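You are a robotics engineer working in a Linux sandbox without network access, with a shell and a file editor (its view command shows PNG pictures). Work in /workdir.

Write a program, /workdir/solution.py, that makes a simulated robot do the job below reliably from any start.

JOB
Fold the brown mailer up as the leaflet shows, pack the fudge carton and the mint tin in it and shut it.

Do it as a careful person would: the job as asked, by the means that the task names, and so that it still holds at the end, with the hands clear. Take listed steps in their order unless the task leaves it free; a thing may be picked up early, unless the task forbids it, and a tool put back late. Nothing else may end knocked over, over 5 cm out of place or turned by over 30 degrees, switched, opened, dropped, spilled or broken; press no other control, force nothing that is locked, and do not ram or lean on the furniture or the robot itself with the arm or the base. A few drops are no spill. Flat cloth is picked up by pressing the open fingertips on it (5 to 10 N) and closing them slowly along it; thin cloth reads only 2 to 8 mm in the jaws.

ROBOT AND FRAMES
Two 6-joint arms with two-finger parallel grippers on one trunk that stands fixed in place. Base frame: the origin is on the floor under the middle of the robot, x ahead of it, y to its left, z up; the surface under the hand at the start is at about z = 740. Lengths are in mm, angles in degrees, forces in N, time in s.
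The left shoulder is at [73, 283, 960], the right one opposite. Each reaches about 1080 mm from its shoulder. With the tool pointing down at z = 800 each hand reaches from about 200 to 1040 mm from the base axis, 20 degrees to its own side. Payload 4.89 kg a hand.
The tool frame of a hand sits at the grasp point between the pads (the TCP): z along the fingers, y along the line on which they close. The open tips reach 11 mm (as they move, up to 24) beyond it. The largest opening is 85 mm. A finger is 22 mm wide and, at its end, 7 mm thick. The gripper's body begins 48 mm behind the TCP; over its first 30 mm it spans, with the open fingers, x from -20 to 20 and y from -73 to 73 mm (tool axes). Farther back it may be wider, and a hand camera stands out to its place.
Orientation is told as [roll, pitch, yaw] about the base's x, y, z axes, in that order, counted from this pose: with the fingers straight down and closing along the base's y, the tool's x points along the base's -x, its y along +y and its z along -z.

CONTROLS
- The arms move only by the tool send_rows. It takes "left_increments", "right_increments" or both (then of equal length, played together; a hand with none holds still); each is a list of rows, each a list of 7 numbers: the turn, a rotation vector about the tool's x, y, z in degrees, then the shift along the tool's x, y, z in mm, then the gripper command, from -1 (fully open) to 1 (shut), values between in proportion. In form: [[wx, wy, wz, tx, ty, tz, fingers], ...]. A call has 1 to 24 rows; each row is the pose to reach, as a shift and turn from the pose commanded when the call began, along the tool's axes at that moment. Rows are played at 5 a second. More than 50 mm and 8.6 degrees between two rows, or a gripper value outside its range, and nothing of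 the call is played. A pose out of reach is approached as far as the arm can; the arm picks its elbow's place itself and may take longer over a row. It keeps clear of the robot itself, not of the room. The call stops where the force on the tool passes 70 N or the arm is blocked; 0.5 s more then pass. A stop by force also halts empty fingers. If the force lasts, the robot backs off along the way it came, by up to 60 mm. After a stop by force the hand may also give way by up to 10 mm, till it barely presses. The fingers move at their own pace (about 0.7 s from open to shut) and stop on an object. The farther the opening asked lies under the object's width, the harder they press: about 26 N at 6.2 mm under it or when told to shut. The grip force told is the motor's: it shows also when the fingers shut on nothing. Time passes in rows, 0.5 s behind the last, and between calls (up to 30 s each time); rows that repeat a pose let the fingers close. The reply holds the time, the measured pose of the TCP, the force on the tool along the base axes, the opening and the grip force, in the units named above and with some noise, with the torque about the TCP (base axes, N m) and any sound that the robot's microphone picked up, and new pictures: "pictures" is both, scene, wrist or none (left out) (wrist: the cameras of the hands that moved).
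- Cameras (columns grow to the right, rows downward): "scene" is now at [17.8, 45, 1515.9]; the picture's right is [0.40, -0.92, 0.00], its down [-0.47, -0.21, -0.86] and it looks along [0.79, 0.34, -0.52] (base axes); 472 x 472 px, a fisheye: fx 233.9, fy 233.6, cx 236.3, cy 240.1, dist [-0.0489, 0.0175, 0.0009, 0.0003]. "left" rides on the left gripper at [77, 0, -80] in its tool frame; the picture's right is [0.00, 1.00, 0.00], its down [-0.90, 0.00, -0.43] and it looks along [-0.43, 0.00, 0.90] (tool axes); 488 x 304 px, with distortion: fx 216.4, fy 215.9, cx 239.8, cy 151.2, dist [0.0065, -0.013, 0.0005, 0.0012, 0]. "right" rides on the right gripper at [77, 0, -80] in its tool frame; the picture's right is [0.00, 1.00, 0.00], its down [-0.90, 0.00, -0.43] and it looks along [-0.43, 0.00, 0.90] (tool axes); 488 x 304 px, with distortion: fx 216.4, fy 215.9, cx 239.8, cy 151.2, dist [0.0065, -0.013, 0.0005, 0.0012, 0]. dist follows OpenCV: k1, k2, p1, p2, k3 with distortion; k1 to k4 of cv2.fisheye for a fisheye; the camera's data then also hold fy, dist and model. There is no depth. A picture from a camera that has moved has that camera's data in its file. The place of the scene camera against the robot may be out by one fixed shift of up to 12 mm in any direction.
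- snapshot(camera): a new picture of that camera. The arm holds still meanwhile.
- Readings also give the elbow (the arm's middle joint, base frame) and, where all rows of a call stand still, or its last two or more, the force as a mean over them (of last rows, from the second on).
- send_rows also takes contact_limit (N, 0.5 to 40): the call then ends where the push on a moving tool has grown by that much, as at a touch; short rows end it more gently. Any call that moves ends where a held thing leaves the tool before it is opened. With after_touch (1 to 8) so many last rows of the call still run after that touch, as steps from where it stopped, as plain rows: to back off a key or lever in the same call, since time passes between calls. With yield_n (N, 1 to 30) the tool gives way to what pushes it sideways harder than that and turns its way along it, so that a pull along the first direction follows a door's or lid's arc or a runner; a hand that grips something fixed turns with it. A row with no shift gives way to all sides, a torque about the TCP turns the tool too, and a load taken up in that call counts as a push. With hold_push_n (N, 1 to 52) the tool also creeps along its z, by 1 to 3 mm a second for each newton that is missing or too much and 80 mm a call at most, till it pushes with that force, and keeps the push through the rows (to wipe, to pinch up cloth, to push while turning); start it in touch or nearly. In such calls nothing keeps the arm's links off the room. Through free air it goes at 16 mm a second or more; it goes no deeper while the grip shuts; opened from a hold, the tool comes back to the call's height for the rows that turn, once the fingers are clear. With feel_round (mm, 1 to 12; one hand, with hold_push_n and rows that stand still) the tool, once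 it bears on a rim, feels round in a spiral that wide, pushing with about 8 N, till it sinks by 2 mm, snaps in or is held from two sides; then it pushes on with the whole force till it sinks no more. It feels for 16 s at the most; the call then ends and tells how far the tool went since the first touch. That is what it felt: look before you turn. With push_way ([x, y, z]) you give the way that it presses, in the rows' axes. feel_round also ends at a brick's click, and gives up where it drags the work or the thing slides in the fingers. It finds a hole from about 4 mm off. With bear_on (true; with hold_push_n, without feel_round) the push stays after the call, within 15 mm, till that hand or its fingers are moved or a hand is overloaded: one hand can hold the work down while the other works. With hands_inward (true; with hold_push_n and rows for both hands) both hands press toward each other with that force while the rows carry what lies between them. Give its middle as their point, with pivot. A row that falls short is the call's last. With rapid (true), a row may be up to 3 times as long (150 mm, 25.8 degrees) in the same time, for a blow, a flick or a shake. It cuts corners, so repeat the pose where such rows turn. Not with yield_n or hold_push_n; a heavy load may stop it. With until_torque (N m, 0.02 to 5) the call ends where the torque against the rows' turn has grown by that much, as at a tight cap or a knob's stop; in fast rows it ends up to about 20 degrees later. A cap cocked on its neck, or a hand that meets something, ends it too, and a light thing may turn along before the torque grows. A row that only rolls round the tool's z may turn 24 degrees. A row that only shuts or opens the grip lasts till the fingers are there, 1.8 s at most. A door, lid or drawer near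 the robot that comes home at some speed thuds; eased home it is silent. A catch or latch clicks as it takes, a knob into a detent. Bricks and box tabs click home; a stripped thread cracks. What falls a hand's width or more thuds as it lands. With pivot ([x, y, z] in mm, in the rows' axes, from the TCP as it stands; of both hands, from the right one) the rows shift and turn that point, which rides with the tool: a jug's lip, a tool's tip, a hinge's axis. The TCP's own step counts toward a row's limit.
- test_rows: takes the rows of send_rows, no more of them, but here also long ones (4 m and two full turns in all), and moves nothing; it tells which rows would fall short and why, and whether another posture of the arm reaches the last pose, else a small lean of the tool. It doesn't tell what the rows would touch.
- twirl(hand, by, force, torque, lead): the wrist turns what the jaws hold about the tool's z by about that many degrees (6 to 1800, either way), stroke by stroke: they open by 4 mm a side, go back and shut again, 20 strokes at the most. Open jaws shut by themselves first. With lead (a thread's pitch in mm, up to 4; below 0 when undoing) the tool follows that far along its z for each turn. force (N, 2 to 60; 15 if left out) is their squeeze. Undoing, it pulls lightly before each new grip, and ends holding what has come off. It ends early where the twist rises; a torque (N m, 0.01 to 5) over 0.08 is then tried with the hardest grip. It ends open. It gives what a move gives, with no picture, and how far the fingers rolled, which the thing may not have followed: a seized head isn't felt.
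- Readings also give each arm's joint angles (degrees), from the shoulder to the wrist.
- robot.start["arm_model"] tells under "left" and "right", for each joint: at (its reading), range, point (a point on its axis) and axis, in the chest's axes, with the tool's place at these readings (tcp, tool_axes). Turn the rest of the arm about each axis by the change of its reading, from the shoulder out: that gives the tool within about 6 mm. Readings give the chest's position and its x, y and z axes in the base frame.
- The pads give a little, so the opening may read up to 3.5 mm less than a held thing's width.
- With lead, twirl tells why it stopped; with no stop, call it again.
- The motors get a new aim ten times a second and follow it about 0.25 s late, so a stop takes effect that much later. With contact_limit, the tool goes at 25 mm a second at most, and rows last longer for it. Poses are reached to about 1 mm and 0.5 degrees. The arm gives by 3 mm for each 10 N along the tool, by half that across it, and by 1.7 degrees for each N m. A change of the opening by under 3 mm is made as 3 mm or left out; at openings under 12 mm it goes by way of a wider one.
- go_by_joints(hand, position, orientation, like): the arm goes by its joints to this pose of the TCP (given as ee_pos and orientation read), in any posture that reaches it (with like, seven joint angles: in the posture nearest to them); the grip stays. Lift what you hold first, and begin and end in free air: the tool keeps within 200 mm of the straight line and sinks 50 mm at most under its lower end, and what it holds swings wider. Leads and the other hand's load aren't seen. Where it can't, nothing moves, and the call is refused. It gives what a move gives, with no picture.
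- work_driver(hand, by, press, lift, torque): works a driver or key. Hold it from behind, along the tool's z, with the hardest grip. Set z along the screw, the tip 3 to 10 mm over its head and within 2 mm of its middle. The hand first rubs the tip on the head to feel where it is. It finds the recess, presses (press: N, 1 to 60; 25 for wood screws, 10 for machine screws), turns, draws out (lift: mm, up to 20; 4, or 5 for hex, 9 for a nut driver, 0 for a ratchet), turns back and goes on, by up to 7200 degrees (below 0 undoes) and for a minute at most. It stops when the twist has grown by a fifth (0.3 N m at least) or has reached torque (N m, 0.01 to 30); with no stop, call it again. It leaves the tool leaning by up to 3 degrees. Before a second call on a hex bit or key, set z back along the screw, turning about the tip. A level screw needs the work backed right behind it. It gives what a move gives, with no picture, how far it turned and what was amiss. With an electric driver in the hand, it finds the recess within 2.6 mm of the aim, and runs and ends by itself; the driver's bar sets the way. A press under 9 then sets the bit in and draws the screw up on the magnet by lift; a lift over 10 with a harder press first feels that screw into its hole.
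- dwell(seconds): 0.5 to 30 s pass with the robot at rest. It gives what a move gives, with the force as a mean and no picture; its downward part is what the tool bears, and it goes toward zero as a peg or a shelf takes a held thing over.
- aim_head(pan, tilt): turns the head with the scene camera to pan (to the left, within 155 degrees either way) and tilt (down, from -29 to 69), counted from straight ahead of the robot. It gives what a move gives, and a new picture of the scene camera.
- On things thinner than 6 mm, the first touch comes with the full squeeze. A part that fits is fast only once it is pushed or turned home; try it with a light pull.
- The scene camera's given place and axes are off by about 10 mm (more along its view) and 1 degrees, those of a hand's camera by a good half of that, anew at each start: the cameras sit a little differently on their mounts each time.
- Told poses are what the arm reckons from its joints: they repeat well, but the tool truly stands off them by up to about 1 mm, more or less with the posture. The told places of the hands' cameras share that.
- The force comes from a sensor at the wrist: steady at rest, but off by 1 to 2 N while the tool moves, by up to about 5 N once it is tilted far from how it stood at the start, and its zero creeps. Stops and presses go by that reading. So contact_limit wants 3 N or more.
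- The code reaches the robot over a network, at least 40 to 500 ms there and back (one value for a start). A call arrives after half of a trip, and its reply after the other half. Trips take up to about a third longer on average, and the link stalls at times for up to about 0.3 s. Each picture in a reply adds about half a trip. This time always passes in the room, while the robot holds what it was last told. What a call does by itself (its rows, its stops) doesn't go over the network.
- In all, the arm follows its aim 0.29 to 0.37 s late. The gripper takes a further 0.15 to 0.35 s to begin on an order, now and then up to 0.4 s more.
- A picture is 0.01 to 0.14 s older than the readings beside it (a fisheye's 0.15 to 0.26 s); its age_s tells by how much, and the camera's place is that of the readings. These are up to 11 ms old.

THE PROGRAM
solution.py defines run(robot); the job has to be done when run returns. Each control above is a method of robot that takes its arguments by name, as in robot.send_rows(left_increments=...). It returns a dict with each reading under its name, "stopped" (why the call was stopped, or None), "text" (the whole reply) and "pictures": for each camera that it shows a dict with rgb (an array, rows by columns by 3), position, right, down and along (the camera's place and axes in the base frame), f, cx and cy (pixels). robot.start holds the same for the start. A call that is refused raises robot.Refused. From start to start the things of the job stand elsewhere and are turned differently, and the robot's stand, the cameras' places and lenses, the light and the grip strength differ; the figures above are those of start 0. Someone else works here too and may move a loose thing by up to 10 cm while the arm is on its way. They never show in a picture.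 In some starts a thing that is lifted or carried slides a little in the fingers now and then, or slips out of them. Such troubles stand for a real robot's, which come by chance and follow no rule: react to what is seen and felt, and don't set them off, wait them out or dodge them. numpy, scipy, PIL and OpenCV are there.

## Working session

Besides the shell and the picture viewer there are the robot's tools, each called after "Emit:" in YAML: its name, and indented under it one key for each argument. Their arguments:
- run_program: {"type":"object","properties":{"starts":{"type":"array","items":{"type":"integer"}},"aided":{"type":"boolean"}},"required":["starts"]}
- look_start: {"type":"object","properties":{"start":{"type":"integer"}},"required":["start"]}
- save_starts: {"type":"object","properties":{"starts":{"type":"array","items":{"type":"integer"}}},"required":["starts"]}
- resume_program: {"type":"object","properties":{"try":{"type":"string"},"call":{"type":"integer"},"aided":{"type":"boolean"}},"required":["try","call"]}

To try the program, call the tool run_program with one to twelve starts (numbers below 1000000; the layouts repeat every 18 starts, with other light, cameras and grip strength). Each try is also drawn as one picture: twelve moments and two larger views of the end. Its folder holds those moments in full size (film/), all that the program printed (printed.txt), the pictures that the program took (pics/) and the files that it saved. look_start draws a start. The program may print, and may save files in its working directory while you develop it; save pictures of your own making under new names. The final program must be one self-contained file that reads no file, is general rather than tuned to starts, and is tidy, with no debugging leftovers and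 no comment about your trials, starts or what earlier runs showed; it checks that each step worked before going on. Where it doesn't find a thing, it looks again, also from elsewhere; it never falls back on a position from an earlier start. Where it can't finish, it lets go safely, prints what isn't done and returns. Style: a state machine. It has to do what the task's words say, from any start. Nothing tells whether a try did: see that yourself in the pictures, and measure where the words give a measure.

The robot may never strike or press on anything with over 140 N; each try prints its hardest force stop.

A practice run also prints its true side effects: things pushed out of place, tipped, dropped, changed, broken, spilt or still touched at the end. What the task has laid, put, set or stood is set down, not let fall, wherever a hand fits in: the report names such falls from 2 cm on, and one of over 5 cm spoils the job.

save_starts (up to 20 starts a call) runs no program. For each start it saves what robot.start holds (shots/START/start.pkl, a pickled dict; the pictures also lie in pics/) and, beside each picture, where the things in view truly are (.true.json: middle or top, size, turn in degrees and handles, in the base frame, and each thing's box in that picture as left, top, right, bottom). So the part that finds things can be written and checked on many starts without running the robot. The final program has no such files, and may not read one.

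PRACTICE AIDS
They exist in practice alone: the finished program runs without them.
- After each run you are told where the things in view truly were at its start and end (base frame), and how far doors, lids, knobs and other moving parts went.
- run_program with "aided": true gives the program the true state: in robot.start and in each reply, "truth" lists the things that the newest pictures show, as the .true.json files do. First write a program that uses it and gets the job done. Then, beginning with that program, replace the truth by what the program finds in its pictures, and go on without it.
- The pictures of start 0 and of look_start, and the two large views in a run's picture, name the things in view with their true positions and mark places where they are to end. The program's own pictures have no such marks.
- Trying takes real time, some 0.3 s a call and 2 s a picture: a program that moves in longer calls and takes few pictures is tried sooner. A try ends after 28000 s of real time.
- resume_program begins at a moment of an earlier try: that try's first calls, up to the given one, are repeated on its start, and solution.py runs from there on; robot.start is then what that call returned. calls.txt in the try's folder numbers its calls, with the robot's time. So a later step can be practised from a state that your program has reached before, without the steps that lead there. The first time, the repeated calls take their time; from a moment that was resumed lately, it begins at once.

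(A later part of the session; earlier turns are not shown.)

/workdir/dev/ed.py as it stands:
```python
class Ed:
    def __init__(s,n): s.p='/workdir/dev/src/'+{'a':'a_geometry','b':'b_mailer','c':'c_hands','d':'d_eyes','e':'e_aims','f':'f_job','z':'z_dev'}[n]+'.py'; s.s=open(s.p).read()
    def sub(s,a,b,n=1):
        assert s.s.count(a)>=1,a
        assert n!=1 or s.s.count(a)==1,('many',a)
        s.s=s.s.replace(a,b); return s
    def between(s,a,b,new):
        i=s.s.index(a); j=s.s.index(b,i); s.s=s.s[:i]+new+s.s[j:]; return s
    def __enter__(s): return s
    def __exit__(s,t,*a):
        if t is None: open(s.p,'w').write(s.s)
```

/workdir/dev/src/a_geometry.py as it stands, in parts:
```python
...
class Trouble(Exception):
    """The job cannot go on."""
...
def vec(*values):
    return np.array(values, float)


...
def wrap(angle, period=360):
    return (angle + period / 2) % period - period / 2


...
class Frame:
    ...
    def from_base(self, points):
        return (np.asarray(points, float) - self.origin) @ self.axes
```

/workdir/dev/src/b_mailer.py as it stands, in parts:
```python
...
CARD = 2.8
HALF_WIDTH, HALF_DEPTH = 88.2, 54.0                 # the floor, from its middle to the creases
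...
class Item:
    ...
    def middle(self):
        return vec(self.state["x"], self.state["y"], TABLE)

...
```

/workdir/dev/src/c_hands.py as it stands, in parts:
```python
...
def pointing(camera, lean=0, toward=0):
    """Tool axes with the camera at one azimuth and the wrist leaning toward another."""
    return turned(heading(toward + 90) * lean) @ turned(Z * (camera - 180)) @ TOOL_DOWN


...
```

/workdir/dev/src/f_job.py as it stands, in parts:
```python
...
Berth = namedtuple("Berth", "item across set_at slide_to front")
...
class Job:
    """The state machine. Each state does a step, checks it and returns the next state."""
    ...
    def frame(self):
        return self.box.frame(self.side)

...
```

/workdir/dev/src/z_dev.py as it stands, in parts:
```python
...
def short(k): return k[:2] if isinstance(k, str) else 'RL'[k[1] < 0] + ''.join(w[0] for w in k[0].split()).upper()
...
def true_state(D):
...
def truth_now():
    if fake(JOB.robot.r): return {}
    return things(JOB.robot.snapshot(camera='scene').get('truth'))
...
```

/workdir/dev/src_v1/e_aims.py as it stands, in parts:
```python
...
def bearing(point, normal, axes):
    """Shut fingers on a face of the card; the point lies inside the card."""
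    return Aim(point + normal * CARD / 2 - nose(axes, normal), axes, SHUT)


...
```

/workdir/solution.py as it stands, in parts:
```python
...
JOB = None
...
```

View /workdir/runs/047_start1/film.png

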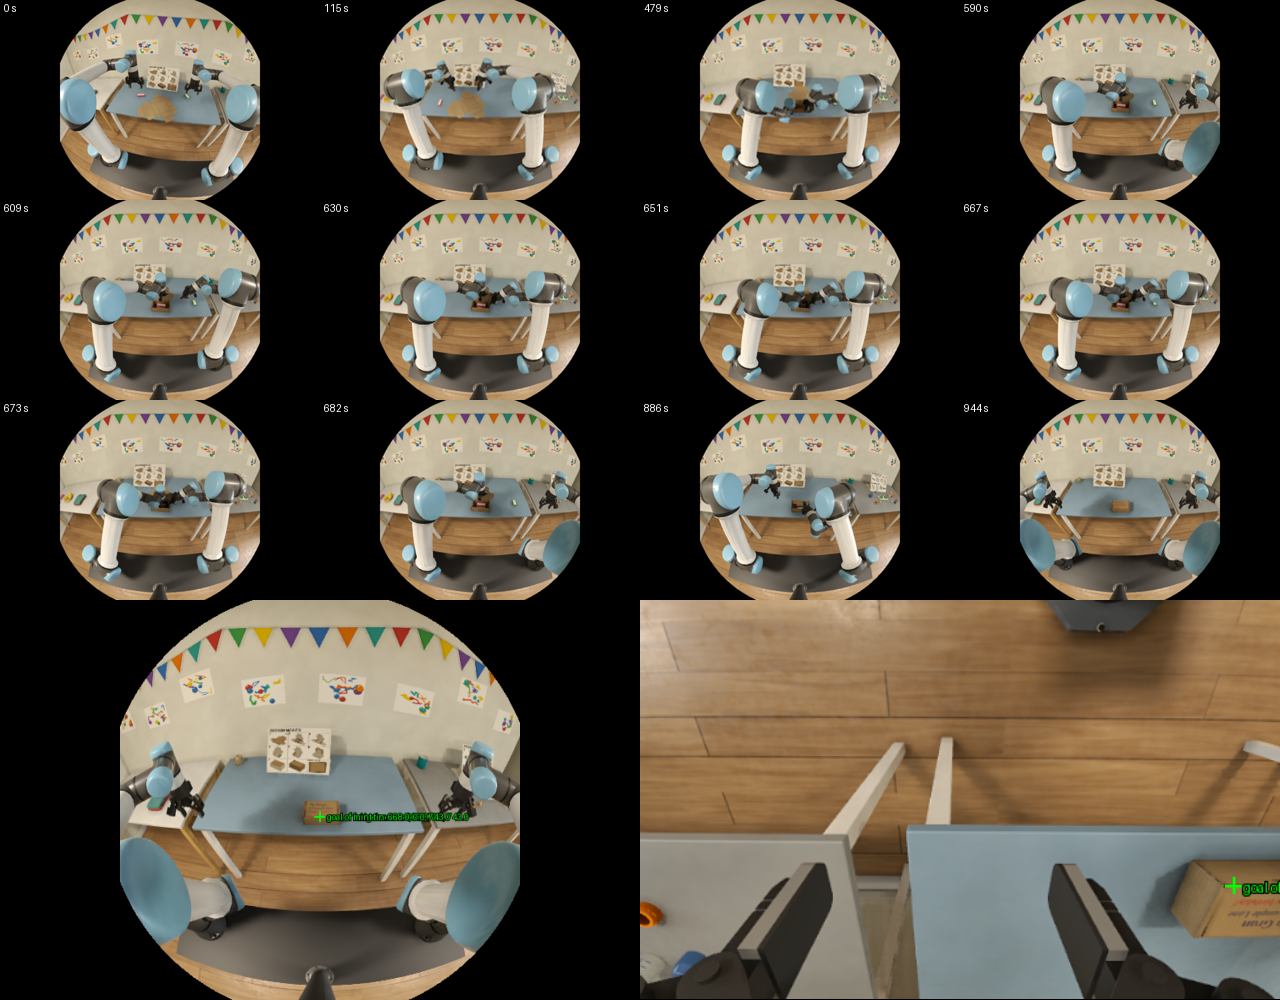

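```bash
cd /workdir/dev && python3 - <<'E'
from ed import Ed
with Ed('f') as e:
    e.between('        """Slide the item to its place under','        pin = bearing(vec(-85','''        """Slide the item to its place under two fingertips, while the other hand holds the box down."""
        def fingertips(x, y, turn):
            axes = pointing(turn - 90, np.interp(y, (-30, 30), (0, 22)), turn - 90)
            return bearing(vec(x, y - 8, CARD / 2 + item.size[2]), Z, axes)._replace(gap=44)

        item, goal = self.to_pack[0].item, self.to_pack[0].slide_to
        first, last = fingertips(*self.in_box(item)), fingertips(0, goal, 0)
''')
    e.sub('''        if (np.abs(self.frame.from_base(item.middle())[:2]) > (HALF_WIDTH, HALF_DEPTH)).any():
            item.foot = 0
''','''        x, y, turn = self.in_box(item)
        if abs(x) > HALF_WIDTH or abs(y) > HALF_DEPTH:
            item.foot = 0
''')
    e.sub('''abs(wrap(item.state["yaw"] - self.box["yaw"], 180)) < 25''','abs(turn) < 25')
    e.sub('''    def pack(self):''','''    def in_box(self, item):
        """An item's x, y and turn in the box's frame."""
        return *self.frame.from_base(item.middle())[:2], self.side * wrap(item.state["yaw"] - self.box["yaw"], 180)

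    def pack(self):''')
    e.sub('Berth(self.carton, 1, 0, 37, 6)','Berth(self.carton, 1, 0, 36, 5)')
    e.sub('to\n# which y a fingertip slides it','to\n# which y it is slid')
E
./bd truth=False
```

```text
(no output)
```

Emit:
run_program:
  starts: [3,4,5,6]
  aided: true

```text
start 3: the program ran to its end; ended at 798 s after 317 calls; force stops 0; side effects: none; picture: runs/048_start3/film.png
truly, at the start (base frame, mm): brown mailer middle [766.0, 2.0, 741.0], turned 157.0 degrees; fudge carton middle [734.0, 288.0, 749.0], turned 120.0 degrees; brown mailer inside top [765.0, -2.0, 743.0], turned 157.0 degrees; mint tin middle [759.0, -382.0, 749.0], turned 108.0 degrees; brown mailer right inner wall middle [597.0, 73.0, 741.0], turned to 0.0 degrees (shut 90.0, open 0.0); brown mailer tuck flap middle [672.0, -223.0, 741.0], turned to -0.0 degrees (shut 90.0, open 0.0); brown mailer right wall top middle [627.0, 60.0, 741.0], turned to 0.0 degrees (shut 90.0, open 0.0); brown mailer right front ear middle [698.0, 120.0, 741.0], turned to -0.0 degrees (shut 90.0, open 0.0); brown mailer lid middle [702.0, -151.0, 741.0], turned to -0.0 degrees (shut 90.0, open 0.0); brown mailer right outer wall middle [657.0, 48.0, 741.0], turned to -0.0 degrees (shut 90.0, open 0.0); brown mailer right lid wing middle [611.0, -113.0, 741.0], turned to 0.0 degrees (shut 90.0, open 0.0); brown mailer left lid wing middle [793.0, -189.0, 741.0], turned to 0.0 degrees (shut 90.0, open 0.0); brown mailer right back ear middle [634.0, -32.0, 741.0], turned to 0.0 degrees (shut 90.0, open 0.0); brown mailer back wall middle [734.0, -75.0, 741.0], turned to -0.0 degrees (shut 90.0, open 0.0); brown mailer front wall middle [798.0, 79.0, 741.0], turned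 to 0.0 degrees (shut 90.0, open 0.0); brown mailer left back ear middle [835.0, -116.0, 741.0], turned to 0.0 degrees (shut 90.0, open 0.0)
truly, at the end (base frame, mm): brown mailer middle [664.0, 0.0, 741.0], turned -89.0 degrees; mint tin middle [646.0, 1.0, 752.0], turned 91.0 degrees
truly, parts that move: brown mailer right inner wall turns from 90 (shut) to 0 (open) degrees: 0 at the start, 0 to 119.6 on the way, 91.6 at the end; brown mailer tuck flap turns from 90 (shut) to 0 (open) degrees: -0 at the start, -1 to 109.4 on the way, 88.1 at the end; brown mailer right wall top turns from 90 (shut) to 0 (open) degrees: 0 at the start, 0 to 90.7 on the way, 87.7 at the end; brown mailer right front ear turns from 90 (shut) to 0 (open) degrees: -0 at the start, -0 to 157.6 on the way, 89.5 at the end; brown mailer lid turns from 90 (shut) to 0 (open) degrees: -0 at the start, -18.3 to 91.5 on the way, 91.5 at the end; brown mailer right outer wall turns from 90 (shut) to 0 (open) degrees: -0 at the start, -0 to 90.6 on the way, 89.5 at the end; brown mailer right lid wing turns from 90 (shut) to 0 (open) degrees: 0 at the start, -0.4 to 163.7 on the way, 95.9 at the end; brown mailer left lid wing turns from 90 (shut) to 0 (open) degrees: 0 at the start, 0 to 162.9 on the way, 95.5 at the end
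survey+@0   survey [19. -2.  1.] [ 583.   40. -700.  580.]
calibrate+@2   calibrate True [-0.6  0.8  0.6]
clear_table+@24 clear_table-@38 line_up-@38 drag+@41 line_up+@46 drag+@49 line_up+@54 front_wall+@57 back_wall+@69 turn_to_front+@84 take_hold+@90 ears+@99 hand_over+@111 ears-@116 straighten-@128 outer_wall-@134 hand_over-@146 outer_wall+@151 inner_wall+@163 hand_over+@181 inner_wall-@186 let_go-@199 pack-@200 check_item-@215 slide-@218 check_item-@227   item[230] f True 0.016 moved [38.6  3.2] in box [ 1.9 28.9] (array([-0.8,  0.8]), -0.1, 0)
pack-@231 check_item+@246 hold_side-@250 turn_wing-@256 plough_wing-@262 hold_side+@271 turn_wing+@277 plough_wing+@283 flap+@290 shut+@300 END call 316 t 797.6
  T[317] end d[-1.  1.] 0.4 t0 m[ -2.2 -17.   12. ] 0

start 4: the program ran to its end; ended at 930 s after 352 calls; force stops 0; side effects: none; picture: runs/048_start4/film.png
truly, at the start (base frame, mm): brown mailer middle [806.0, 20.0, 741.0], turned 52.0 degrees; fudge carton middle [762.0, 347.0, 749.0], turned -157.0 degrees; brown mailer inside top [803.0, 22.0, 743.0], turned 52.0 degrees; mint tin middle [759.0, -233.0, 749.0], turned 148.0 degrees; brown mailer left inner wall middle [694.0, -125.0, 741.0], turned to 0.0 degrees (shut 90.0, open 0.0); brown mailer left wall top middle [714.0, -100.0, 741.0], turned to 0.0 degrees (shut 90.0, open 0.0); brown mailer tuck flap middle [614.0, 168.0, 741.0], turned to -0.0 degrees (shut 90.0, open 0.0); brown mailer left front ear middle [805.0, -117.0, 741.0], turned to -0.0 degrees (shut 90.0, open 0.0); brown mailer left outer wall middle [734.0, -74.0, 741.0], turned to -0.0 degrees (shut 90.0, open 0.0); brown mailer left back ear middle [675.0, -16.0, 741.0], turned to 0.0 degrees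 (shut 90.0, open 0.0); brown mailer lid middle [675.0, 121.0, 741.0], turned to -0.0 degrees (shut 90.0, open 0.0); brown mailer left lid wing middle [615.0, 43.0, 741.0], turned to 0.0 degrees (shut 90.0, open 0.0); brown mailer right lid wing middle [735.0, 199.0, 741.0], turned to 0.0 degrees (shut 90.0, open 0.0); brown mailer front wall middle [872.0, -31.0, 741.0], turned to 0.0 degrees (shut 90.0, open 0.0); brown mailer back wall middle [740.0, 71.0, 741.0], turned to -0.0 degrees (shut 90.0, open 0.0)
truly, at the end (base frame, mm): brown mailer middle [726.0, -1.0, 741.0], turned -90.0 degrees; fudge carton middle [757.0, 0.0, 752.0], turned 89.0 degrees; brown mailer inside top [730.0, -1.0, 743.0], turned -90.0 degrees; mint tin middle [707.0, 0.0, 752.0], turned 91.0 degrees
truly, parts that move: brown mailer left inner wall turns from 90 (shut) to 0 (open) degrees: 0 at the start, 0 to 120.7 on the way, 94.9 at the end; brown mailer left wall top turns from 90 (shut) to 0 (open) degrees: 0 at the start, 0 to 87.6 on the way, 84.4 at the end; brown mailer tuck flap turns from 90 (shut) to 0 (open) degrees: -0 at the start, -0.9 to 110.6 on the way, 88.6 at the end; brown mailer left front ear turns from 90 (shut) to 0 (open) degrees: -0 at the start, -0 to 160.7 on the way, 89.5 at the end; brown mailer left outer wall turns from 90 (shut) to 0 (open) degrees: -0 at the start, -0 to 90.6 on the way, 89.6 at the end; brown mailer left back ear turns from 90 (shut) to 0 (open) degrees: 0 at the start, -12.4 to 162.5 on the way, 89.5 at the end; brown mailer lid turns from 90 (shut) to 0 (open) degrees: -0 at the start, -17.9 to 91 on the way, 91 at the end; brown mailer left lid wing turns from 90 (shut) to 0 (open) degrees: 0 at the start, 0 to 163.3 on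 the way, 95.6 at the end
survey+@0   survey [-1. 10.  1.] [ 623.   40. -620.  640.]
calibrate+@2   calibrate True [-0.5 -0.3  0.3]
clear_table+@24   item[26] f True 0.002 moved [31.2 16.1] in box [-232.9  232.9] (array([ 0. , -0.8]), 0.4, 0)
   [32] LOST at [-279.6  228.3   45.4]
  item[35] f True 0.001 moved [-20.7 -22.1] in box [-249.5  231.3] (array([-0.6, -0.6]), -0.1, 0)
clear_table-@36 clear_table+@50 line_up+@50 drag-@53 line_up-@58 drag-@61 line_up-@66 drag-@69 line_up-@74 front_wall-@77 line_up-@90 front_wall-@93 back_wall-@105 turn_to_front-@120 take_hold-@126 ears-@135 hand_over-@147 ears+@152 straighten+@164 outer_wall+@170 hand_over+@182 outer_wall-@187 inner_wall-@199 hand_over-@217 inner_wall+@222 let_go+@234 pack+@235 check_item-@250 slide-@253 check_item-@262   item[265] f True 0.002 moved [38.7  1.2] in box [-0.1 29.8] (array([-1.5, -0.4]), 0.1, 0)
pack-@266 check_item+@281 hold_side-@285 turn_wing-@291 plough_wing-@297 hold_side+@306 turn_wing+@312 plough_wing+@318 flap+@325 shut+@335 END call 351 t 929.2
  T[352] end d[0.4 1.8] -0.1 t0 f[-0.5 32.8 12. ] -1 m[ -0.6 -17.2  12. ] 1

start 5: the program ran to its end; ended at 747 s after 303 calls; force stops 0; side effects: none; picture: runs/048_start5/film.png
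truly, at the start (base frame, mm): brown mailer middle [763.0, 45.0, 741.0], turned -23.0 degrees; fudge carton middle [707.0, 426.0, 749.0], turned 66.0 degrees; brown mailer inside top [765.0, 49.0, 743.0], turned -23.0 degrees; mint tin middle [909.0, -217.0, 749.0], turned -103.0 degrees; brown mailer left lid wing middle [737.0, 236.0, 741.0], turned to 0.0 degrees (shut 90.0, open 0.0); brown mailer left inner wall middle [595.0, 116.0, 741.0], turned to 0.0 degrees (shut 90.0, open 0.0); brown mailer left back ear middle [695.0, 163.0, 741.0], turned to 0.0 degrees (shut 90.0, open 0.0); brown mailer left wall top middle [624.0, 104.0, 741.0], turned to 0.0 degrees (shut 90.0, open 0.0); brown mailer left outer wall middle [655.0, 91.0, 741.0], turned to -0.0 degrees (shut 90.0, open 0.0)
truly, at the end (base frame, mm): brown mailer middle [664.0, -3.0, 741.0], turned -96.0 degrees; fudge carton middle [696.0, -3.0, 752.0], turned 84.0 degrees; brown mailer inside top [668.0, -3.0, 743.0], turned -96.0 degrees; mint tin middle [692.0, -386.0, 749.0], turned -180.0 degrees; brown mailer tuck flap middle [737.0, -10.0, 930.0], turned to -0.6 degrees (shut 90.0, open 0.0); brown mailer left lid wing middle [736.0, 89.0, 853.0], turned to 0.2 degrees (shut 90.0, open 0.0); brown mailer lid middle [726.0, -9.0, 852.0], turned to -5.8 degrees (shut 90.0, open 0.0); brown mailer left inner wall middle [674.0, 96.0, 803.0], turned to 70.1 degrees (shut 90.0, open 0.0); brown mailer left wall top middle [676.0, 123.0, 790.0], turned to 40.7 degrees (shut 90.0, open 0.0); brown mailer right lid wing middle [716.0, -107.0, 853.0], turned to 0.1 degrees (shut 90.0, open 0.0); brown mailer left back ear middle [703.0, 79.0, 770.0], turned to 88.5 degrees (shut 90.0, open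 0.0); brown mailer left outer wall middle [674.0, 104.0, 764.0], turned to 49.6 degrees (shut 90.0, open 0.0); brown mailer back wall middle [718.0, -8.0, 771.0], turned to 88.2 degrees (shut 90.0, open 0.0); brown mailer front wall middle [609.0, 3.0, 771.0], turned to 88.5 degrees (shut 90.0, open 0.0); brown mailer right wall top middle [655.0, -88.0, 800.0], turned to 91.0 degrees (shut 90.0, open 0.0); brown mailer right inner wall middle [655.0, -84.0, 771.0], turned to 88.3 degrees (shut 90.0, open 0.0)
truly, parts that move: brown mailer left lid wing turns from 90 (shut) to 0 (open) degrees: 0 at the start, 0 to 0.2 on the way, 0.2 at the end; brown mailer left inner wall turns from 90 (shut) to 0 (open) degrees: 0 at the start, 0 to 120.7 on the way, 70.1 at the end; brown mailer left back ear turns from 90 (shut) to 0 (open) degrees: 0 at the start, -13.1 to 164.3 on the way, 88.5 at the end; brown mailer left wall top turns from 90 (shut) to 0 (open) degrees: 0 at the start, 0 to 73.6 on the way, 40.7 at the end; brown mailer left outer wall turns from 90 (shut) to 0 (open) degrees: -0 at the start, -0 to 90.6 on the way, 49.6 at the end; brown mailer front wall turns from 90 (shut) to 0 (open) degrees: 0 at the start, 0 to 124.1 on the way, 88.5 at the end; brown mailer right front ear turns from 90 (shut) to 0 (open) degrees: -0 at the start, -0 to 155 on the way, 89.5 at the end; brown mailer right outer wall turns from 90 (shut) to 0 (open) degrees: -0 at the start, -0 to 90.5 on the way, 89.5 at the end
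4 x=655(+11.2) y=1(+3.8) ya=-95(-3.9) fr=81(-5.8) ba=95(+16.0) li=-23(-17.5) fl=-1 RFE=91(+0.5) RBE=91(+3.1) RO=45 RR=53 RI=12(-2.4) RW=-36 LFE=90(+0.4) LBE=90(+1.9) LO=74(+24.1) LR=116(+75.5) LI=97(+26.5) LW=2(+1.8)
inner_wall+@191   fit[204] False 0.138 30 x=655(+10.2) y=1(+1.8) ya=-95(-4.5) li=-23(-17.6) RO=90
  fit[206] True 0.002 99 x=653(+7.5) y=-0(+0.8) ya=-95(-4.5) fr=85(-3.4) ba=100(+12.2) li=-15(-9.7) fl=-1 RFE=89(-0.2) RBE=87 RO=92 RR=88(-1.5) RI=92(+2.2) RW=-34 LFE=90(+0.4) LBE=90(+1.9) LO=72(+22.0) LR=116(+75.5) LI=97(+26.6) LW=4(+3.8)
let_go+@206 pack+@207   fit[210] False 0.032 60 x=653(+7.5) y=-0(+0.8) ya=-95(-5.0) li=-15(-9.6)
  fit[212] False 0.047 130 x=653(+7.5) y=-0(+0.8) ya=-95(-5.0) fr=85(-3.4) ba=100(+12.1) li=-15(-9.6) fl=-1(-0.6) RFE=89 RBE=87 RO=92 RR=88(-1.5) RI=92 RW=-34(-33.7) LFE=90(+0.4) LBE=90(+1.9) LO=72(+22.1) LR=116(+75.6) LI=97(+26.7) LW=4(+3.8)
  fit[214] True 0.017 124 x=651(+6.2) y=1(+2.1) ya=-94(-3.5) fr=82(-6.0) ba=99(+10.8) li=-17(-11.4) fl=-2(-0.9) RFE=89 RBE=87 RO=87 RR=88(-1.5) RI=92 RW=-17(-16.6) LFE=90(+0.2) LBE=90(+1.9) LO=77(+26.8) LR=118(+77.2) LI=98(+27.9) LW=3(+3.1)
  item[216] f True 0.001 moved [14.4 30.7] in box [427.8  30.8] (array([1.4, 0.2]), -0.1, 0)
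check_item-@226   fit[228] True 0.024 84 x=657(+4.5) y=1(+2.1) ya=-95(-2.8) li=-20(-13.2)
slide-@229 check_item-@238   fit[240] True 0.022 90 x=661(+5.6) y=0(+2.2) ya=-95(-2.9) li=-18(-11.8)
  item[241] f True 0.002 moved [34.1 -3.1] in box [-1.  26.1] (array([-0.5, -3.1]), -0.4, 0)
slide-@241 check_item-@250   fit[252] True 0.024 93 x=664(+6.7) y=-0(+1.9) ya=-96(-2.6) li=-18(-11.5)
  item[253] f True 0.002 moved [ 3.1 -1. ] in box [-1.2 26.2] (array([-0.4, -3.1]), -0.6, 0)
slide-@253 check_item-@262   fit[264] True 0.025 93 x=665(+6.5) y=-0(+1.8) ya=-97(-2.6) li=-17(-11.2)
  item[265] f True 0.002 moved [1.4 0. ] in box [-0.9 25.8] (array([ 0. , -3.1]), -0.2, 0)
slide-@265 check_item-@274   fit[276] True 0.028 94 x=667(+6.9) y=-0(+1.6) ya=-97(-2.8) li=-17(-10.9)
slide-@277 check_item-@286   fit[288] True 0.024 92 x=669(+6.7) y=-1(+1.3) ya=-98(-2.7) li=-17(-11.1)
slide-@289 check_item-@298   fit[300] True 0.024 97 x=670(+6.4) y=-1(+1.7) ya=-98(-2.7) li=-17(-11.0)
  item[301] f True 0.002 moved [ 1.5 -1.4] in box [-1.8 25.8] (array([-0.4, -3.8]), -0.2, 0)
Not done: the step 'slide' and those after it (it was tried 6 times).
END call 302 t 746.5
  T[303] end d[-2.7 -6. ] 2.7 t0 li=-6 LI=70 LR=41 LBE=88 LFE=89 LO=50 ba=88 fr=88 RR=91 f[-2.1 25.6 12. ] 2

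start 6: the program ran to its end; ended at 793 s after 303 calls; force stops 0; side effects: none; picture: runs/048_start6/film.png
truly, at the start (base frame, mm): brown mailer middle [716.0, 71.0, 741.0], turned 32.0 degrees; fudge carton middle [909.0, 358.0, 749.0], turned 30.0 degrees; brown mailer inside top [714.0, 74.0, 743.0], turned 32.0 degrees; mint tin middle [778.0, -299.0, 749.0], turned -63.0 degrees; brown mailer tuck flap middle [588.0, 278.0, 741.0], turned to -0.0 degrees (shut 90.0, open 0.0); brown mailer right lid wing middle [713.0, 264.0, 741.0], turned to 0.0 degrees (shut 90.0, open 0.0); brown mailer lid middle [629.0, 211.0, 741.0], turned to -0.0 degrees (shut 90.0, open 0.0); brown mailer left lid wing middle [545.0, 160.0, 741.0], turned to 0.0 degrees (shut 90.0, open 0.0); brown mailer right back ear middle [765.0, 197.0, 741.0], turned to 0.0 degrees (shut 90.0, open 0.0); brown mailer left front ear middle [666.0, -56.0, 741.0], turned to -0.0 degrees (shut 90.0, open 0.0); brown mailer back wall middle [672.0, 142.0, 741.0], turned to -0.0 degrees (shut 90.0, open 0.0); brown mailer left inner wall middle [560.0, -25.0, 741.0], turned to -0.0 degrees (shut 90.0, open 0.0); brown mailer left wall top middle [587.0, -8.0, 741.0], turned to -0.0 degrees (shut 90.0, open 0.0); brown mailer left outer wall middle [615.0, 9.0, 741.0], turned to -0.0 degrees (shut 90.0, open 0.0); brown mailer left back ear middle [580.0, 84.0, 741.0], turned to 0.0 degrees (shut 90.0, open 0.0); brown mailer front wall middle [759.0, 0.0, 741.0], turned to 0.0 degrees (shut 90.0, open 0.0)
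truly, at the end (base frame, mm): brown mailer middle [670.0, 0.0, 741.0], turned -90.0 degrees; brown mailer inside top [674.0, 0.0, 743.0], turned -90.0 degrees; mint tin middle [653.0, 0.0, 752.0], turned -90.0 degrees
truly, parts that move: brown mailer tuck flap turns from 90 (shut) to 0 (open) degrees: -0 at the start, -0.8 to 112.1 on the way, 88.2 at the end; brown mailer right lid wing turns from 90 (shut) to 0 (open) degrees: 0 at the start, 0 to 159 on the way, 92.1 at the end; brown mailer lid turns from 90 (shut) to 0 (open) degrees: -0 at the start, -18.3 to 91.3 on the way, 91.3 at the end; brown mailer left lid wing turns from 90 (shut) to 0 (open) degrees: 0 at the start, 0 to 159.7 on the way, 92.4 at the end; brown mailer right back ear turns from 90 (shut) to 0 (open) degrees: 0 at the start, -13.2 to 165 on the way, 89.5 at the end; brown mailer left front ear turns from 90 (shut) to 0 (open) degrees: -0 at the start, -0 to 156.8 on the way, 89.5 at the end; brown mailer back wall turns from 90 (shut) to 0 (open) degrees: -0 at the start, -0 to 142.5 on the way, 91.2 at the end; brown mailer left inner wall turns from 90 (shut) to 0 (open) degrees: -0 at the start, -0 to 119.9 on the way, 93 at the end
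survey+@0   survey [-11.   -6.    0.5] [ 558.   40. -595.  675.]
calibrate+@2   calibrate True [-1.  -0.9 -0.7]
clear_table+@24 line_up+@24 drag-@27 line_up-@32 drag-@35 line_up-@40 front_wall-@43 back_wall-@55 turn_to_front-@70 take_hold-@76 ears-@85 hand_over-@97 ears+@102 straighten+@114 outer_wall+@120 hand_over+@132 outer_wall-@137 inner_wall-@149 hand_over-@167 inner_wall+@172   fit[186] True 0.000 113 x=669(-2.7) y=-6(-0.4) ya=-95(-0.6) li=-4(+1.5) RO=91
let_go+@186 pack+@187   item[192] f True 0.001 moved [33.4 17.8] in box [387.2 200.6] (array([0.8, 0.8]), -0.4, 0)
check_item-@202 slide-@205 check_item-@214   item[217] f True 0.002 moved [39.  -5.2] in box [-0.5 31.2] (array([-0.6, -0.4]), -1.4, 0)
pack-@218 check_item+@232 hold_side-@236 turn_wing-@242 plough_wing-@248 hold_side+@257 turn_wing+@263 plough_wing+@269 flap+@276 shut+@286 END call 302 t 792.6
  T[303] end d[-0.2 -0.2] 0.3 t0 m[ -0.1 -17.2  12. ] 0
```

```bash
cd /workdir; head -c 1900 runs/048_start5/printed.txt; echo; grep -v "pinch\|item" runs/048_start5/fits.txt | cut -c1-200 | sed -n 8,32p; grep -h "front_wall" runs/048_start4/fits.txt | cut -c1-150; grep -h "inner_wall" runs/04[68]*/fits.txt | cut -c1-120
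```

```text
survey+@0   survey [-8.  0.  0.] [ 513.   40. -565.  680.]
calibrate+@2   calibrate True [1.1 0.4 0. ]
clear_table+@24   item[26] m True 0.002 moved [ 30.1 -17.3] in box [ 235.7 -185.1] (array([0.2, 0.2]), -0.7, 0)
clear_table+@38 line_up+@38 drag-@41 line_up-@46 drag-@49 line_up-@54 front_wall-@57 back_wall-@69 turn_to_front-@84 take_hold-@90 ears-@99 hand_over-@111 ears+@116 straighten+@128 outer_wall+@134 hand_over+@146 outer_wall-@151 inner_wall-@163   fit[182] False 0.064 54 x=626(+0.4) y=-2(-0.8) ya=-90(+0.2) li=-5(+0.5) LO=90
  fit[184] True 0.010 102 x=644(+17.3) y=-0(+0.7) ya=-91(-0.6) fr=70(-15.7) ba=96(+15.6) li=-22(-16.4) fl=0 RFE=92(+0.9) RBE=91(+3.1) RO=17(-31.9) RR=45(+0.8) RI=14(-0.2) RW=-2(-2.4) LFE=90(+0.4) LBE=90(+1.9) LO=104 LR=117 LI=97(+26.5) LW=2
hand_over-@184   fit[189] False 0.157 74 x=644(+0.3) y=-0(+2.7) ya=-91(+0.6) ba=96(+16.8) li=-22(-16.4)
  fit[191] True 0.002 114 x=655(+11.2) y=1(+3.8) ya=-95(-3.9) fr=81(-5.8) ba=95(+16.0) li=-23(-17.5) fl=-1 RFE=91(+0.5) RBE=91(+3.1) RO=45 RR=53 RI=12(-2.4) RW=-36 LFE=90(+0.4) LBE=90(+1.9) LO=74(+24.1) LR=116(+75.5) LI=97(+26.5) LW=2(+1.8)
inner_wall+@191   fit[204] False 0.138 30 x=655(+10.2) y=1(+1.8) ya=-95(-4.5) li=-23(-17.6) RO=90
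  fit[206] True 0.002 99 x=653(+7.5) y=-0(+0.8) ya=-95(-4.5) fr=85(-3.4) ba=100(+12.2) li=-15(-9.7) fl=-1 RFE=89(-0.2) RBE=87 RO=92 RR=88(-1.5) RI=92(+2.2) RW=-34 LFE=90(+0.4) LBE=90(+1.9) LO=72(+22.0) LR=116(+75.5) LI=97(+26.6) LW=4(+3.8)
let_go+@206 pack+@207   fit[210] False 0.032 60 x=653(+7.5) y=-0(+0.8) ya=-95(-5.0) li=-15(-9.6)
  fit[212] False 0.047 130 x=653(+7.5) y=-0(+0.8) ya=-95(-5.0) fr=85(-3.4) ba=100(+12.1) li=-15(-9.6) fl=-1(-0.6) RFE=89 RBE=87 RO=92 RR=88(-1.5) RI=92 RW=-34(-33.7) LFE=90(+0.4) LBE=90(+1.9) LO=72(+22.1) LR=116(+75.6) LI=97(+26.7) LW=4(+3.8)
  fit[214] True 0.017 124 x=651(+6.2) y=1(+2.1) ya=-94(-3.5) fr=82(-6.0) ba=99(+10.8) li=-17(-11.
[94] take_hold True 0.000 134 x=622.5(+0.5) y=-0.0(-1.0) ya=-90.4(+0.1) fr=71.4(+1.0) ba=73.9(+0.7) li=-5.3(-0.2) | 
[99] take_hold True 0.000 122 x=623.5(+0.5) y=-0.3(-0.3) ya=-90.6(-0.0) ba=72.6(-0.6) li=-4.3(+0.8) | fr=88
[103] wait ears F[ 0.4  0.7 -0.1]
[108] wait ears F[-0.  -1.   0.6]
[111] ears True 0.000 155 x=623.7(+0.7) y=-0.1(-0.1) ya=-90.6(-0.0) ba=67.3(-0.7) li=-4.1(+1.0) LFE=92.4(-0.0) LBE=92.2(-4.4) | fr=88
[116] hand_over True 0.000 123 x=624.5(+1.5) y=0.7(+0.7) ya=-90.8(-0.2) ba=67.2(-1.2) li=-3.9(+1.2) | fr=87 LFE=92 LBE=97
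[120] wait ears F[ 0.7  0.2 -0.5]
[125] wait ears F[-0.3 -0.2 -0.1]
[128] ears True 0.000 145 x=624.4(+1.4) y=-0.6(-0.6) ya=-90.7(-0.2) ba=65.7(-1.8) li=-2.3(+2.9) RFE=91.7(+0.8) RBE=91.8(-7.3) | fr=87 LFE=92 LBE=97
[134] straighten True 0.000 143 x=624.3(+1.3) y=-0.7(-0.7) ya=-90.7(-0.1) ba=78.7(-1.6) li=-3.1(+2.1) | fr=87 LFE=92 LBE=96 RFE=91 RBE=90
[141] wait outer_wall F[-0.4  0.2  3. ]
[146] outer_wall True 0.000 178 x=625.7(+1.7) y=-0.2(+0.8) ya=-90.8(-0.2) ba=77.8(-0.6) li=-5.0(+0.2) RO=48.0 RR=45.5 | fr=87 LFE=92 LBE=96 RI=14 RFE=91
[151] hand_over True 0.000 148 x=625.4(+0.4) y=-0.9(+0.1) ya=-90.3(+0.2) ba=76.5(-0.9) li=-4.7(+0.5) | fr=87 RFE=91 RO=49 RI=14 RR=44 RBE=88 LFE=92 LBE=96
[158] wait outer_wall F[-0.2  0.4  3.1]
[163] outer_wall True 0.000 184 x=626.4(+1.4) y=-1.8(+0.2) ya=-90.3(-0.3) ba=76.2(-0.7) li=-4.8(+0.4) LO=49.6 LR=43.1 | fr=87 RFE=91 RO=49 RI=14 RR=44 RBE=88 LFE=92 LI=19
[182] inner_wall False 0.064 54 x=626.4(+0.4) y=-1.8(-0.8) ya=-90.3(+0.2) li=-4.8(+0.5) LO=90.0 | fr=86 RFE=91 RO=49 RI=14 RR=44 RBE=88 ba=81 LFE=89 LI=70
[184] inner_wall True 0.010 102 x=644.3(+17.3) y=-0.3(+0.7) ya=-90.6(-0.6) fr=70.4(-15.7) ba=96.1(+15.6) li=-21.7(-16.4) fl=0.0 RFE=91.7(+0.9) RBE=91.5(+3.1) RO=17.1(-31.9) RR=44.5(+0.8) RI=14.3(-0.2)
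[189] hand_over False 0.157 74 x=644.3(+0.3) y=-0.3(+2.7) ya=-90.6(+0.6) ba=96.1(+16.8) li=-21.7(-16.4) | fr=87 LFE=89 LI=70 LO=50 LR=41 LBE=88 RI=14 RFE=91
[191] hand_over True 0.002 114 x=655.2(+11.2) y=0.8(+3.8) ya=-95.0(-3.9) fr=81.0(-5.8) ba=95.1(+16.0) li=-22.8(-17.5) fl=-0.7 RFE=91.3(+0.5) RBE=91.5(+3.1) RO=45.5 RR=53.5 RI=12.1(-2.4) RW=-35.6 LFE=8
[204] inner_wall False 0.138 30 x=655.2(+10.2) y=0.8(+1.8) ya=-95.0(-4.5) li=-22.8(-17.6) RO=90.0 | fr=88 LFE=89 LI=70 LO=50 LBE=88 LR=41 ba=88 RFE=90 RI=90
[206] inner_wall True 0.002 99 x=652.5(+7.5) y=-0.2(+0.8) ya=-95.0(-4.5) fr=85.0(-3.4) ba=100.0(+12.2) li=-14.9(-9.7) fl=-1.2 RFE=89.3(-0.2) RBE=86.8 RO=92.4 RR=88.0(-1.5) RI=92.0(+2.2) RW=-33.6 LFE=8
[210] pack False 0.032 60 x=652.5(+7.5) y=-0.2(+0.8) ya=-95.0(-5.0) li=-14.9(-9.6) | LI=70 LR=41 LBE=88 LFE=89 LO=50 ba=88 fr=88 RR=90
[212] pack False 0.047 130 x=652.5(+7.5) y=-0.2(+0.8) ya=-95.0(-5.0) fr=85.0(-3.4) ba=100.0(+12.1) li=-14.9(-9.6) fl=-1.2(-0.6) RFE=89.3 RBE=86.8 RO=92.4 RR=88.0(-1.5) RI=92.0 RW=-33.6(-33.7) LFE=89.8
[214] pack True 0.017 124 x=651.2(+6.2) y=1.1(+2.1) ya=-93.5(-3.5) fr=82.4(-6.0) ba=98.7(+10.8) li=-16.7(-11.4) fl=-1.5(-0.9) RFE=89.2 RBE=86.8 RO=86.7 RR=88.0(-1.5) RI=92.0 RW=-16.5(-16.6) LFE=89.6(+
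[80] front_wall True 0.004 105 x=768.3(-1.7) y=-50.2(-0.2) ya=1.5(+0.4) | 
[96] front_wall True 0.004 105 x=768.6(-1.4) y=-50.2(-0.2) ya=1.5(+0.4) | 
[205] inner_wall True 0.000 113 x=656.8(-2.2) y=-3.4(-1.4) ya=-90.8(-0.2) li=-4.8(+0.5) LO=89.6 | fr=90 RFE=92 RO=49 RBE
[222] inner_wall True 0.001 114 x=655.5(-2.5) y=-3.0(-1.0) ya=-90.4(+0.1) li=-2.1(+3.1) RO=92.0 | fr=90 LFE=90 LI=91 LR=
[183] inner_wall True 0.002 88 x=597.6(-1.4) y=4.2(+0.2) ya=-87.4(+0.3) li=-5.8(+0.6) RO=86.9 | fr=90 LFE=92 LO=49 LBE=9
[200] inner_wall True 0.000 120 x=596.2(-0.8) y=3.7(-0.3) ya=-87.5(-0.4) li=-3.3(+3.0) LO=89.9 | fr=90 RFE=90 RI=91 RR=8
[181] inner_wall True 0.000 103 x=659.3(-0.7) y=6.8(-0.2) ya=-87.2(+0.5) li=-5.6(-0.2) RO=88.9 | fr=90 LFE=92 LO=48 LBE=
[199] inner_wall True 0.001 120 x=661.6(-1.4) y=6.5(-0.5) ya=-88.1(-0.1) li=-1.6(+3.8) LO=89.7 | fr=90 RFE=90 RI=90 RR=8
[217] inner_wall True 0.001 112 x=717.8(-2.2) y=-1.8(-0.8) ya=-88.7(+0.2) li=-4.7(-0.2) LO=89.2 | fr=90 RFE=92 RO=48 RBE
[234] inner_wall True 0.001 111 x=714.9(-2.1) y=-0.8(+0.2) ya=-88.6(+0.2) li=-2.0(+2.4) RO=89.8 | fr=90 LFE=90 LI=93 LR=
[182] inner_wall False 0.064 54 x=626.4(+0.4) y=-1.8(-0.8) ya=-90.3(+0.2) li=-4.8(+0.5) LO=90.0 | fr=86 RFE=91 RO=49 RI=
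[184] inner_wall True 0.010 102 x=644.3(+17.3) y=-0.3(+0.7) ya=-90.6(-0.6) fr=70.4(-15.7) ba=96.1(+15.6) li=-21.7(-16.4)
[204] inner_wall False 0.138 30 x=655.2(+10.2) y=0.8(+1.8) ya=-95.0(-4.5) li=-22.8(-17.6) RO=90.0 | fr=88 LFE=89 LI=70 L
[206] inner_wall True 0.002 99 x=652.5(+7.5) y=-0.2(+0.8) ya=-95.0(-4.5) fr=85.0(-3.4) ba=100.0(+12.2) li=-14.9(-9.7) fl
[167] inner_wall True 0.001 111 x=669.1(-0.9) y=-5.1(-0.1) ya=-95.3(-0.8) li=-4.7(+0.5) LO=89.5 | fr=90 RFE=92 RO=49 RBE
[186] inner_wall True 0.000 113 x=669.3(-2.7) y=-6.4(-0.4) ya=-95.2(-0.6) li=-3.7(+1.5) RO=90.5 | fr=89 LFE=90 LI=91 LR=
```

```bash
cd /workdir/dev && cat > p1.py <<'E'

def show(tag='', D=None):
    D = truth_now(); S = true_state(D); s = JOB.side
    print('    ', *['%s=%.0f' % (short(k), S[k]) for k in ('front', 'back', ('outer', s), ('ridge', s), ('inner', s), ('front ear', s), ('back ear', s)) if k in S], 'x' in S and JOB.frame.from_base((S['x'], S['y'], 740))[:2])
_work = Job.work
def work(self, *path, **k):
    if self.now == 'inner_wall' and k.get('step') == 4 and len(path) == 10:
        for part in (path[:2], path[2:4], path[4:6], path[6:8], path[8:]): _work(self, *part, **k)
    else: _work(self, *path, **k)
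Job.work = work
def overlook(self, *a): raise Trouble('stop')
Job.overlook = overlook
Job.let_go_safely = lambda s: None
E
./bd truth=False resume=048_start5:163 "trace=('inner_wall',)" patch=p1.py; sed -n 163,165p ../runs/048_start5/calls.txt
```

```text
resume /workdir/runs/048_start5/state_163.pkl ('inner_wall', 163)
163 431.4 s snapshot
164 437.4 s send_rows
165 438.5 s send_rows
```

Emit:
resume_program:
  try: "048_start5"
  call: 163
  aided: true

```text
start 5: the program ran to its end; ended at 491 s after 38 calls; force stops 0; side effects: gran mailer front is still touched; picture: runs/049_start5/film.png
truly, at the start (base frame, mm): brown mailer middle [763.0, 45.0, 741.0], turned -23.0 degrees; fudge carton middle [707.0, 426.0, 749.0], turned 66.0 degrees; brown mailer inside top [765.0, 49.0, 743.0], turned -23.0 degrees; mint tin middle [909.0, -217.0, 749.0], turned -103.0 degrees; brown mailer left lid wing middle [737.0, 236.0, 741.0], turned to 0.0 degrees (shut 90.0, open 0.0); brown mailer left inner wall middle [595.0, 116.0, 741.0], turned to 0.0 degrees (shut 90.0, open 0.0); brown mailer left back ear middle [695.0, 163.0, 741.0], turned to 0.0 degrees (shut 90.0, open 0.0); brown mailer left wall top middle [624.0, 104.0, 741.0], turned to 0.0 degrees (shut 90.0, open 0.0); brown mailer left outer wall middle [655.0, 91.0, 741.0], turned to -0.0 degrees (shut 90.0, open 0.0)
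truly, at the end (base frame, mm): brown mailer middle [625.0, -2.0, 745.0], turned -90.0 degrees; brown mailer inside top [629.0, -2.0, 746.0], turned -90.0 degrees; mint tin middle [692.0, -386.0, 749.0], turned -180.0 degrees; brown mailer front wall middle [570.0, -1.0, 772.0], turned to 89.7 degrees (shut 90.0, open 0.0); brown mailer right front ear middle [593.0, -86.0, 772.0], turned to 90.8 degrees (shut 90.0, open 0.0); brown mailer left wall top middle [624.0, 84.0, 803.0], turned to 88.7 degrees (shut 90.0, open 0.0); brown mailer left front ear middle [594.0, 84.0, 772.0], turned to 89.5 degrees (shut 90.0, open 0.0); brown mailer left inner wall middle [625.0, 80.0, 775.0], turned to 90.6 degrees (shut 90.0, open 0.0); brown mailer left outer wall middle [625.0, 87.0, 774.0], turned to 89.5 degrees (shut 90.0, open 0.0); brown mailer right outer wall middle [624.0, -109.0, 767.0], turned to 49.1 degrees (shut 90.0, open 0.0); brown mailer left back ear middle [656.0, 83.0, 774.0], turned to 89.6 degrees (shut 90.0, open 0.0); brown mailer right back ear middle [655.0, -87.0, 775.0], turned to 88.4 degrees (shut 90.0, open 0.0); brown mailer right inner wall middle [622.0, -119.0, 824.0], turned to 14.5 degrees (shut 90.0, open 0.0); brown mailer right wall top middle [623.0, -128.0, 793.0], turned to 43.7 degrees (shut 90.0, open 0.0); brown mailer left lid wing middle [685.0, 97.0, 858.0], turned to 0.2 degrees (shut 90.0, open 0.0); brown mailer back wall middle [679.0, -2.0, 776.0], turned to 88.0 degrees (shut 90.0, open 0.0)
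truly, parts that move: brown mailer left lid wing turns from 90 (shut) to 0 (open) degrees: 0 at the start, 0 to 0.2 on the way, 0.2 at the end; brown mailer left inner wall turns from 90 (shut) to 0 (open) degrees: 0 at the start, 0 to 121.3 on the way, 90.6 at the end; brown mailer left back ear turns from 90 (shut) to 0 (open) degrees: 0 at the start, -13.1 to 164.3 on the way, 89.6 at the end; brown mailer left wall top turns from 90 (shut) to 0 (open) degrees: 0 at the start, 0 to 90 on the way, 88.7 at the end; brown mailer left outer wall turns from 90 (shut) to 0 (open) degrees: -0 at the start, -0 to 90.6 on the way, 89.5 at the end; brown mailer front wall turns from 90 (shut) to 0 (open) degrees: 0 at the start, 0 to 124.1 on the way, 89.7 at the end; brown mailer right front ear turns from 90 (shut) to 0 (open) degrees: -0 at the start, -0 to 155 on the way, 90.8 at the end; brown mailer right outer wall turns from 90 (shut) to 0 (open) degrees: -0 at the start, -0 to 90.5 on the way, 49.1 at the end
 True L[79.5  0.1 14.7] e[-1.1  0.1  2.7] F[-5.4 -3.4  6.2] g20.8 R[-34.8 -56.1  28.2] e[-0.3  0.  -0.8] F[ 0.   0.  -2.8] g2.8
     fr=88 ba=78 LO=89 LR=55 LI=111 LFE=91 LBE=89 [-0.2 -1.4]
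  H[179] True L[83.7 -0.3 13.2] e[-1.1 -0.3  1.2] F[-6.8 -2.9  2.1] g14.8 R[-33.7 -56.   28.9] e[ 0.8  0.1 -0.1] F[ 2.7 -0.  -1.6] g2.8
     fr=87 ba=79 LO=90 LR=52 LI=121 LFE=90 LBE=90 [ 1.8 -1.4]
  H[181] True L[84.6 33.4 24.9] e[-0.2 -0.6 -0.1] F[-5.3 -3.   1. ] g14.0 R[-34.4 -55.7  29.4] e[0.1 0.4 0.4] F[2.7 0.9 0.5] g3.2
     fr=86 ba=80 LO=90 LR=54 LI=121 LFE=90 LBE=90 [ 0.8 -0.4]
  H[183] True L[83.9 32.5 14.8] e[-0.9 -1.5 13.8] F[-4.2 -5.  31.4] g13.6 R[-34.2 -56.2  28. ] e[ 0.3 -0.1 -0.9] F[ 1.6  1.1 -4.4] g3.2
     fr=88 ba=81 LO=90 LR=66 LI=109 LFE=90 LBE=90 [ 0.8 -1.4]
  H[185] True L[85.4 32.5 14.2] e[ 0.6 -1.5 13.2] F[-2.3 -4.5 32.4] g9.6 R[-34.3 -56.9  28.4] e[ 0.2 -0.7 -0.5] F[ 2.3 -1.2 -3.1] g2.8
     fr=88 ba=82 LO=90 LR=70 LI=110 LFE=90 LBE=90 [-0.2 -1.4]
  H[187] True L[85.3 32.5 14.9] e[ 0.5 -1.5 13.9] F[-3.5 -1.   3.3] g14.0 R[-34.7 -56.2  28.3] e[-0.1 -0.1 -0.6] F[-0.3 -0.5 -2.3] g2.8
     fr=88 ba=82 LO=90 LR=68 LI=110 LFE=90 LBE=90 [-0.2 -1.4]
  H[189] True L[85.2 32.5 14.8] e[ 0.4 -1.5 13.8] F[-3.3 -1.1  3.6] g9.6 R[-34.7 -56.2  28.2] e[-0.2 -0.1 -0.7] F[-0.4 -0.5 -3. ] g2.8
     fr=88 ba=82 LO=90 LR=68 LI=112 LFE=90 LBE=90 [-0.2 -1.4]
  H[191] True L[85.2 32.3 14.8] e[ 0.4 -1.7 13.8] F[-3.5 -1.2  3.6] g13.6 R[-34.6 -56.4  28.2] e[-0.1 -0.2 -0.7] F[-0.1 -0.5 -2.6] g2.8
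     fr=88 ba=82 LO=90 LR=68 LI=109 LFE=90 LBE=90 [-0.2 -1.4]
  H[193] True L[85.2 32.3 14.6] e[ 0.4 -1.7 13.6] F[-3.3 -1.2  3.3] g9.6 R[-34.7 -56.4  28.2] e[-0.1 -0.2 -0.7] F[-0.6 -0.7 -2.8] g2.8
     fr=88 ba=82 LO=90 LR=69 LI=111 LFE=90 LBE=90 [-0.2 -1.4]
  H[195] True L[83.7 32.6 12.7] e[-1.1 -1.4 11.7] F[-5.  -2.9 29.1] g19.6 R[-34.5 -56.4  28.1] e[-0.  -0.3 -0.8] F[ 0.3  1.2 -4. ] g2.8
     fr=88 ba=83 LO=90 LR=84 LI=97 LFE=90 LBE=90 [-0.2 -1.4]
  H[197] True L[83.5 32.8 12.5] e[-1.3 -1.2 11.5] F[-4.4 -4.6 27.9] g25.6 R[-34.6 -56.3  28.2] e[-0.1 -0.2 -0.7] F[ 0.5  1.5 -3.8] g2.8
     fr=88 ba=88 LO=90 LR=90 LI=90 LFE=90 LBE=90 [-0.2 -1.4]
  H[199] True L[ 84.4 -30.7  77.1] e[-0.4 -0.4 -0.5] F[-3.6 -1.9 -0.4] g25.6 R[-34.5 -56.3  28.7] e[ 0.  -0.2 -0.3] F[ 0.1 -0.2 -1.1] g2.8
     fr=90 ba=88 LO=90 LR=89 LI=91 LFE=90 LBE=90 [-0.2 -1.4]
Not done: the step 'inner_wall' and those after it (stop).
END call 200 t 490.0
     fr=90 ba=88 LO=90 LR=89 LI=91 LFE=90 LBE=90 [-0.2 -1.4]
```

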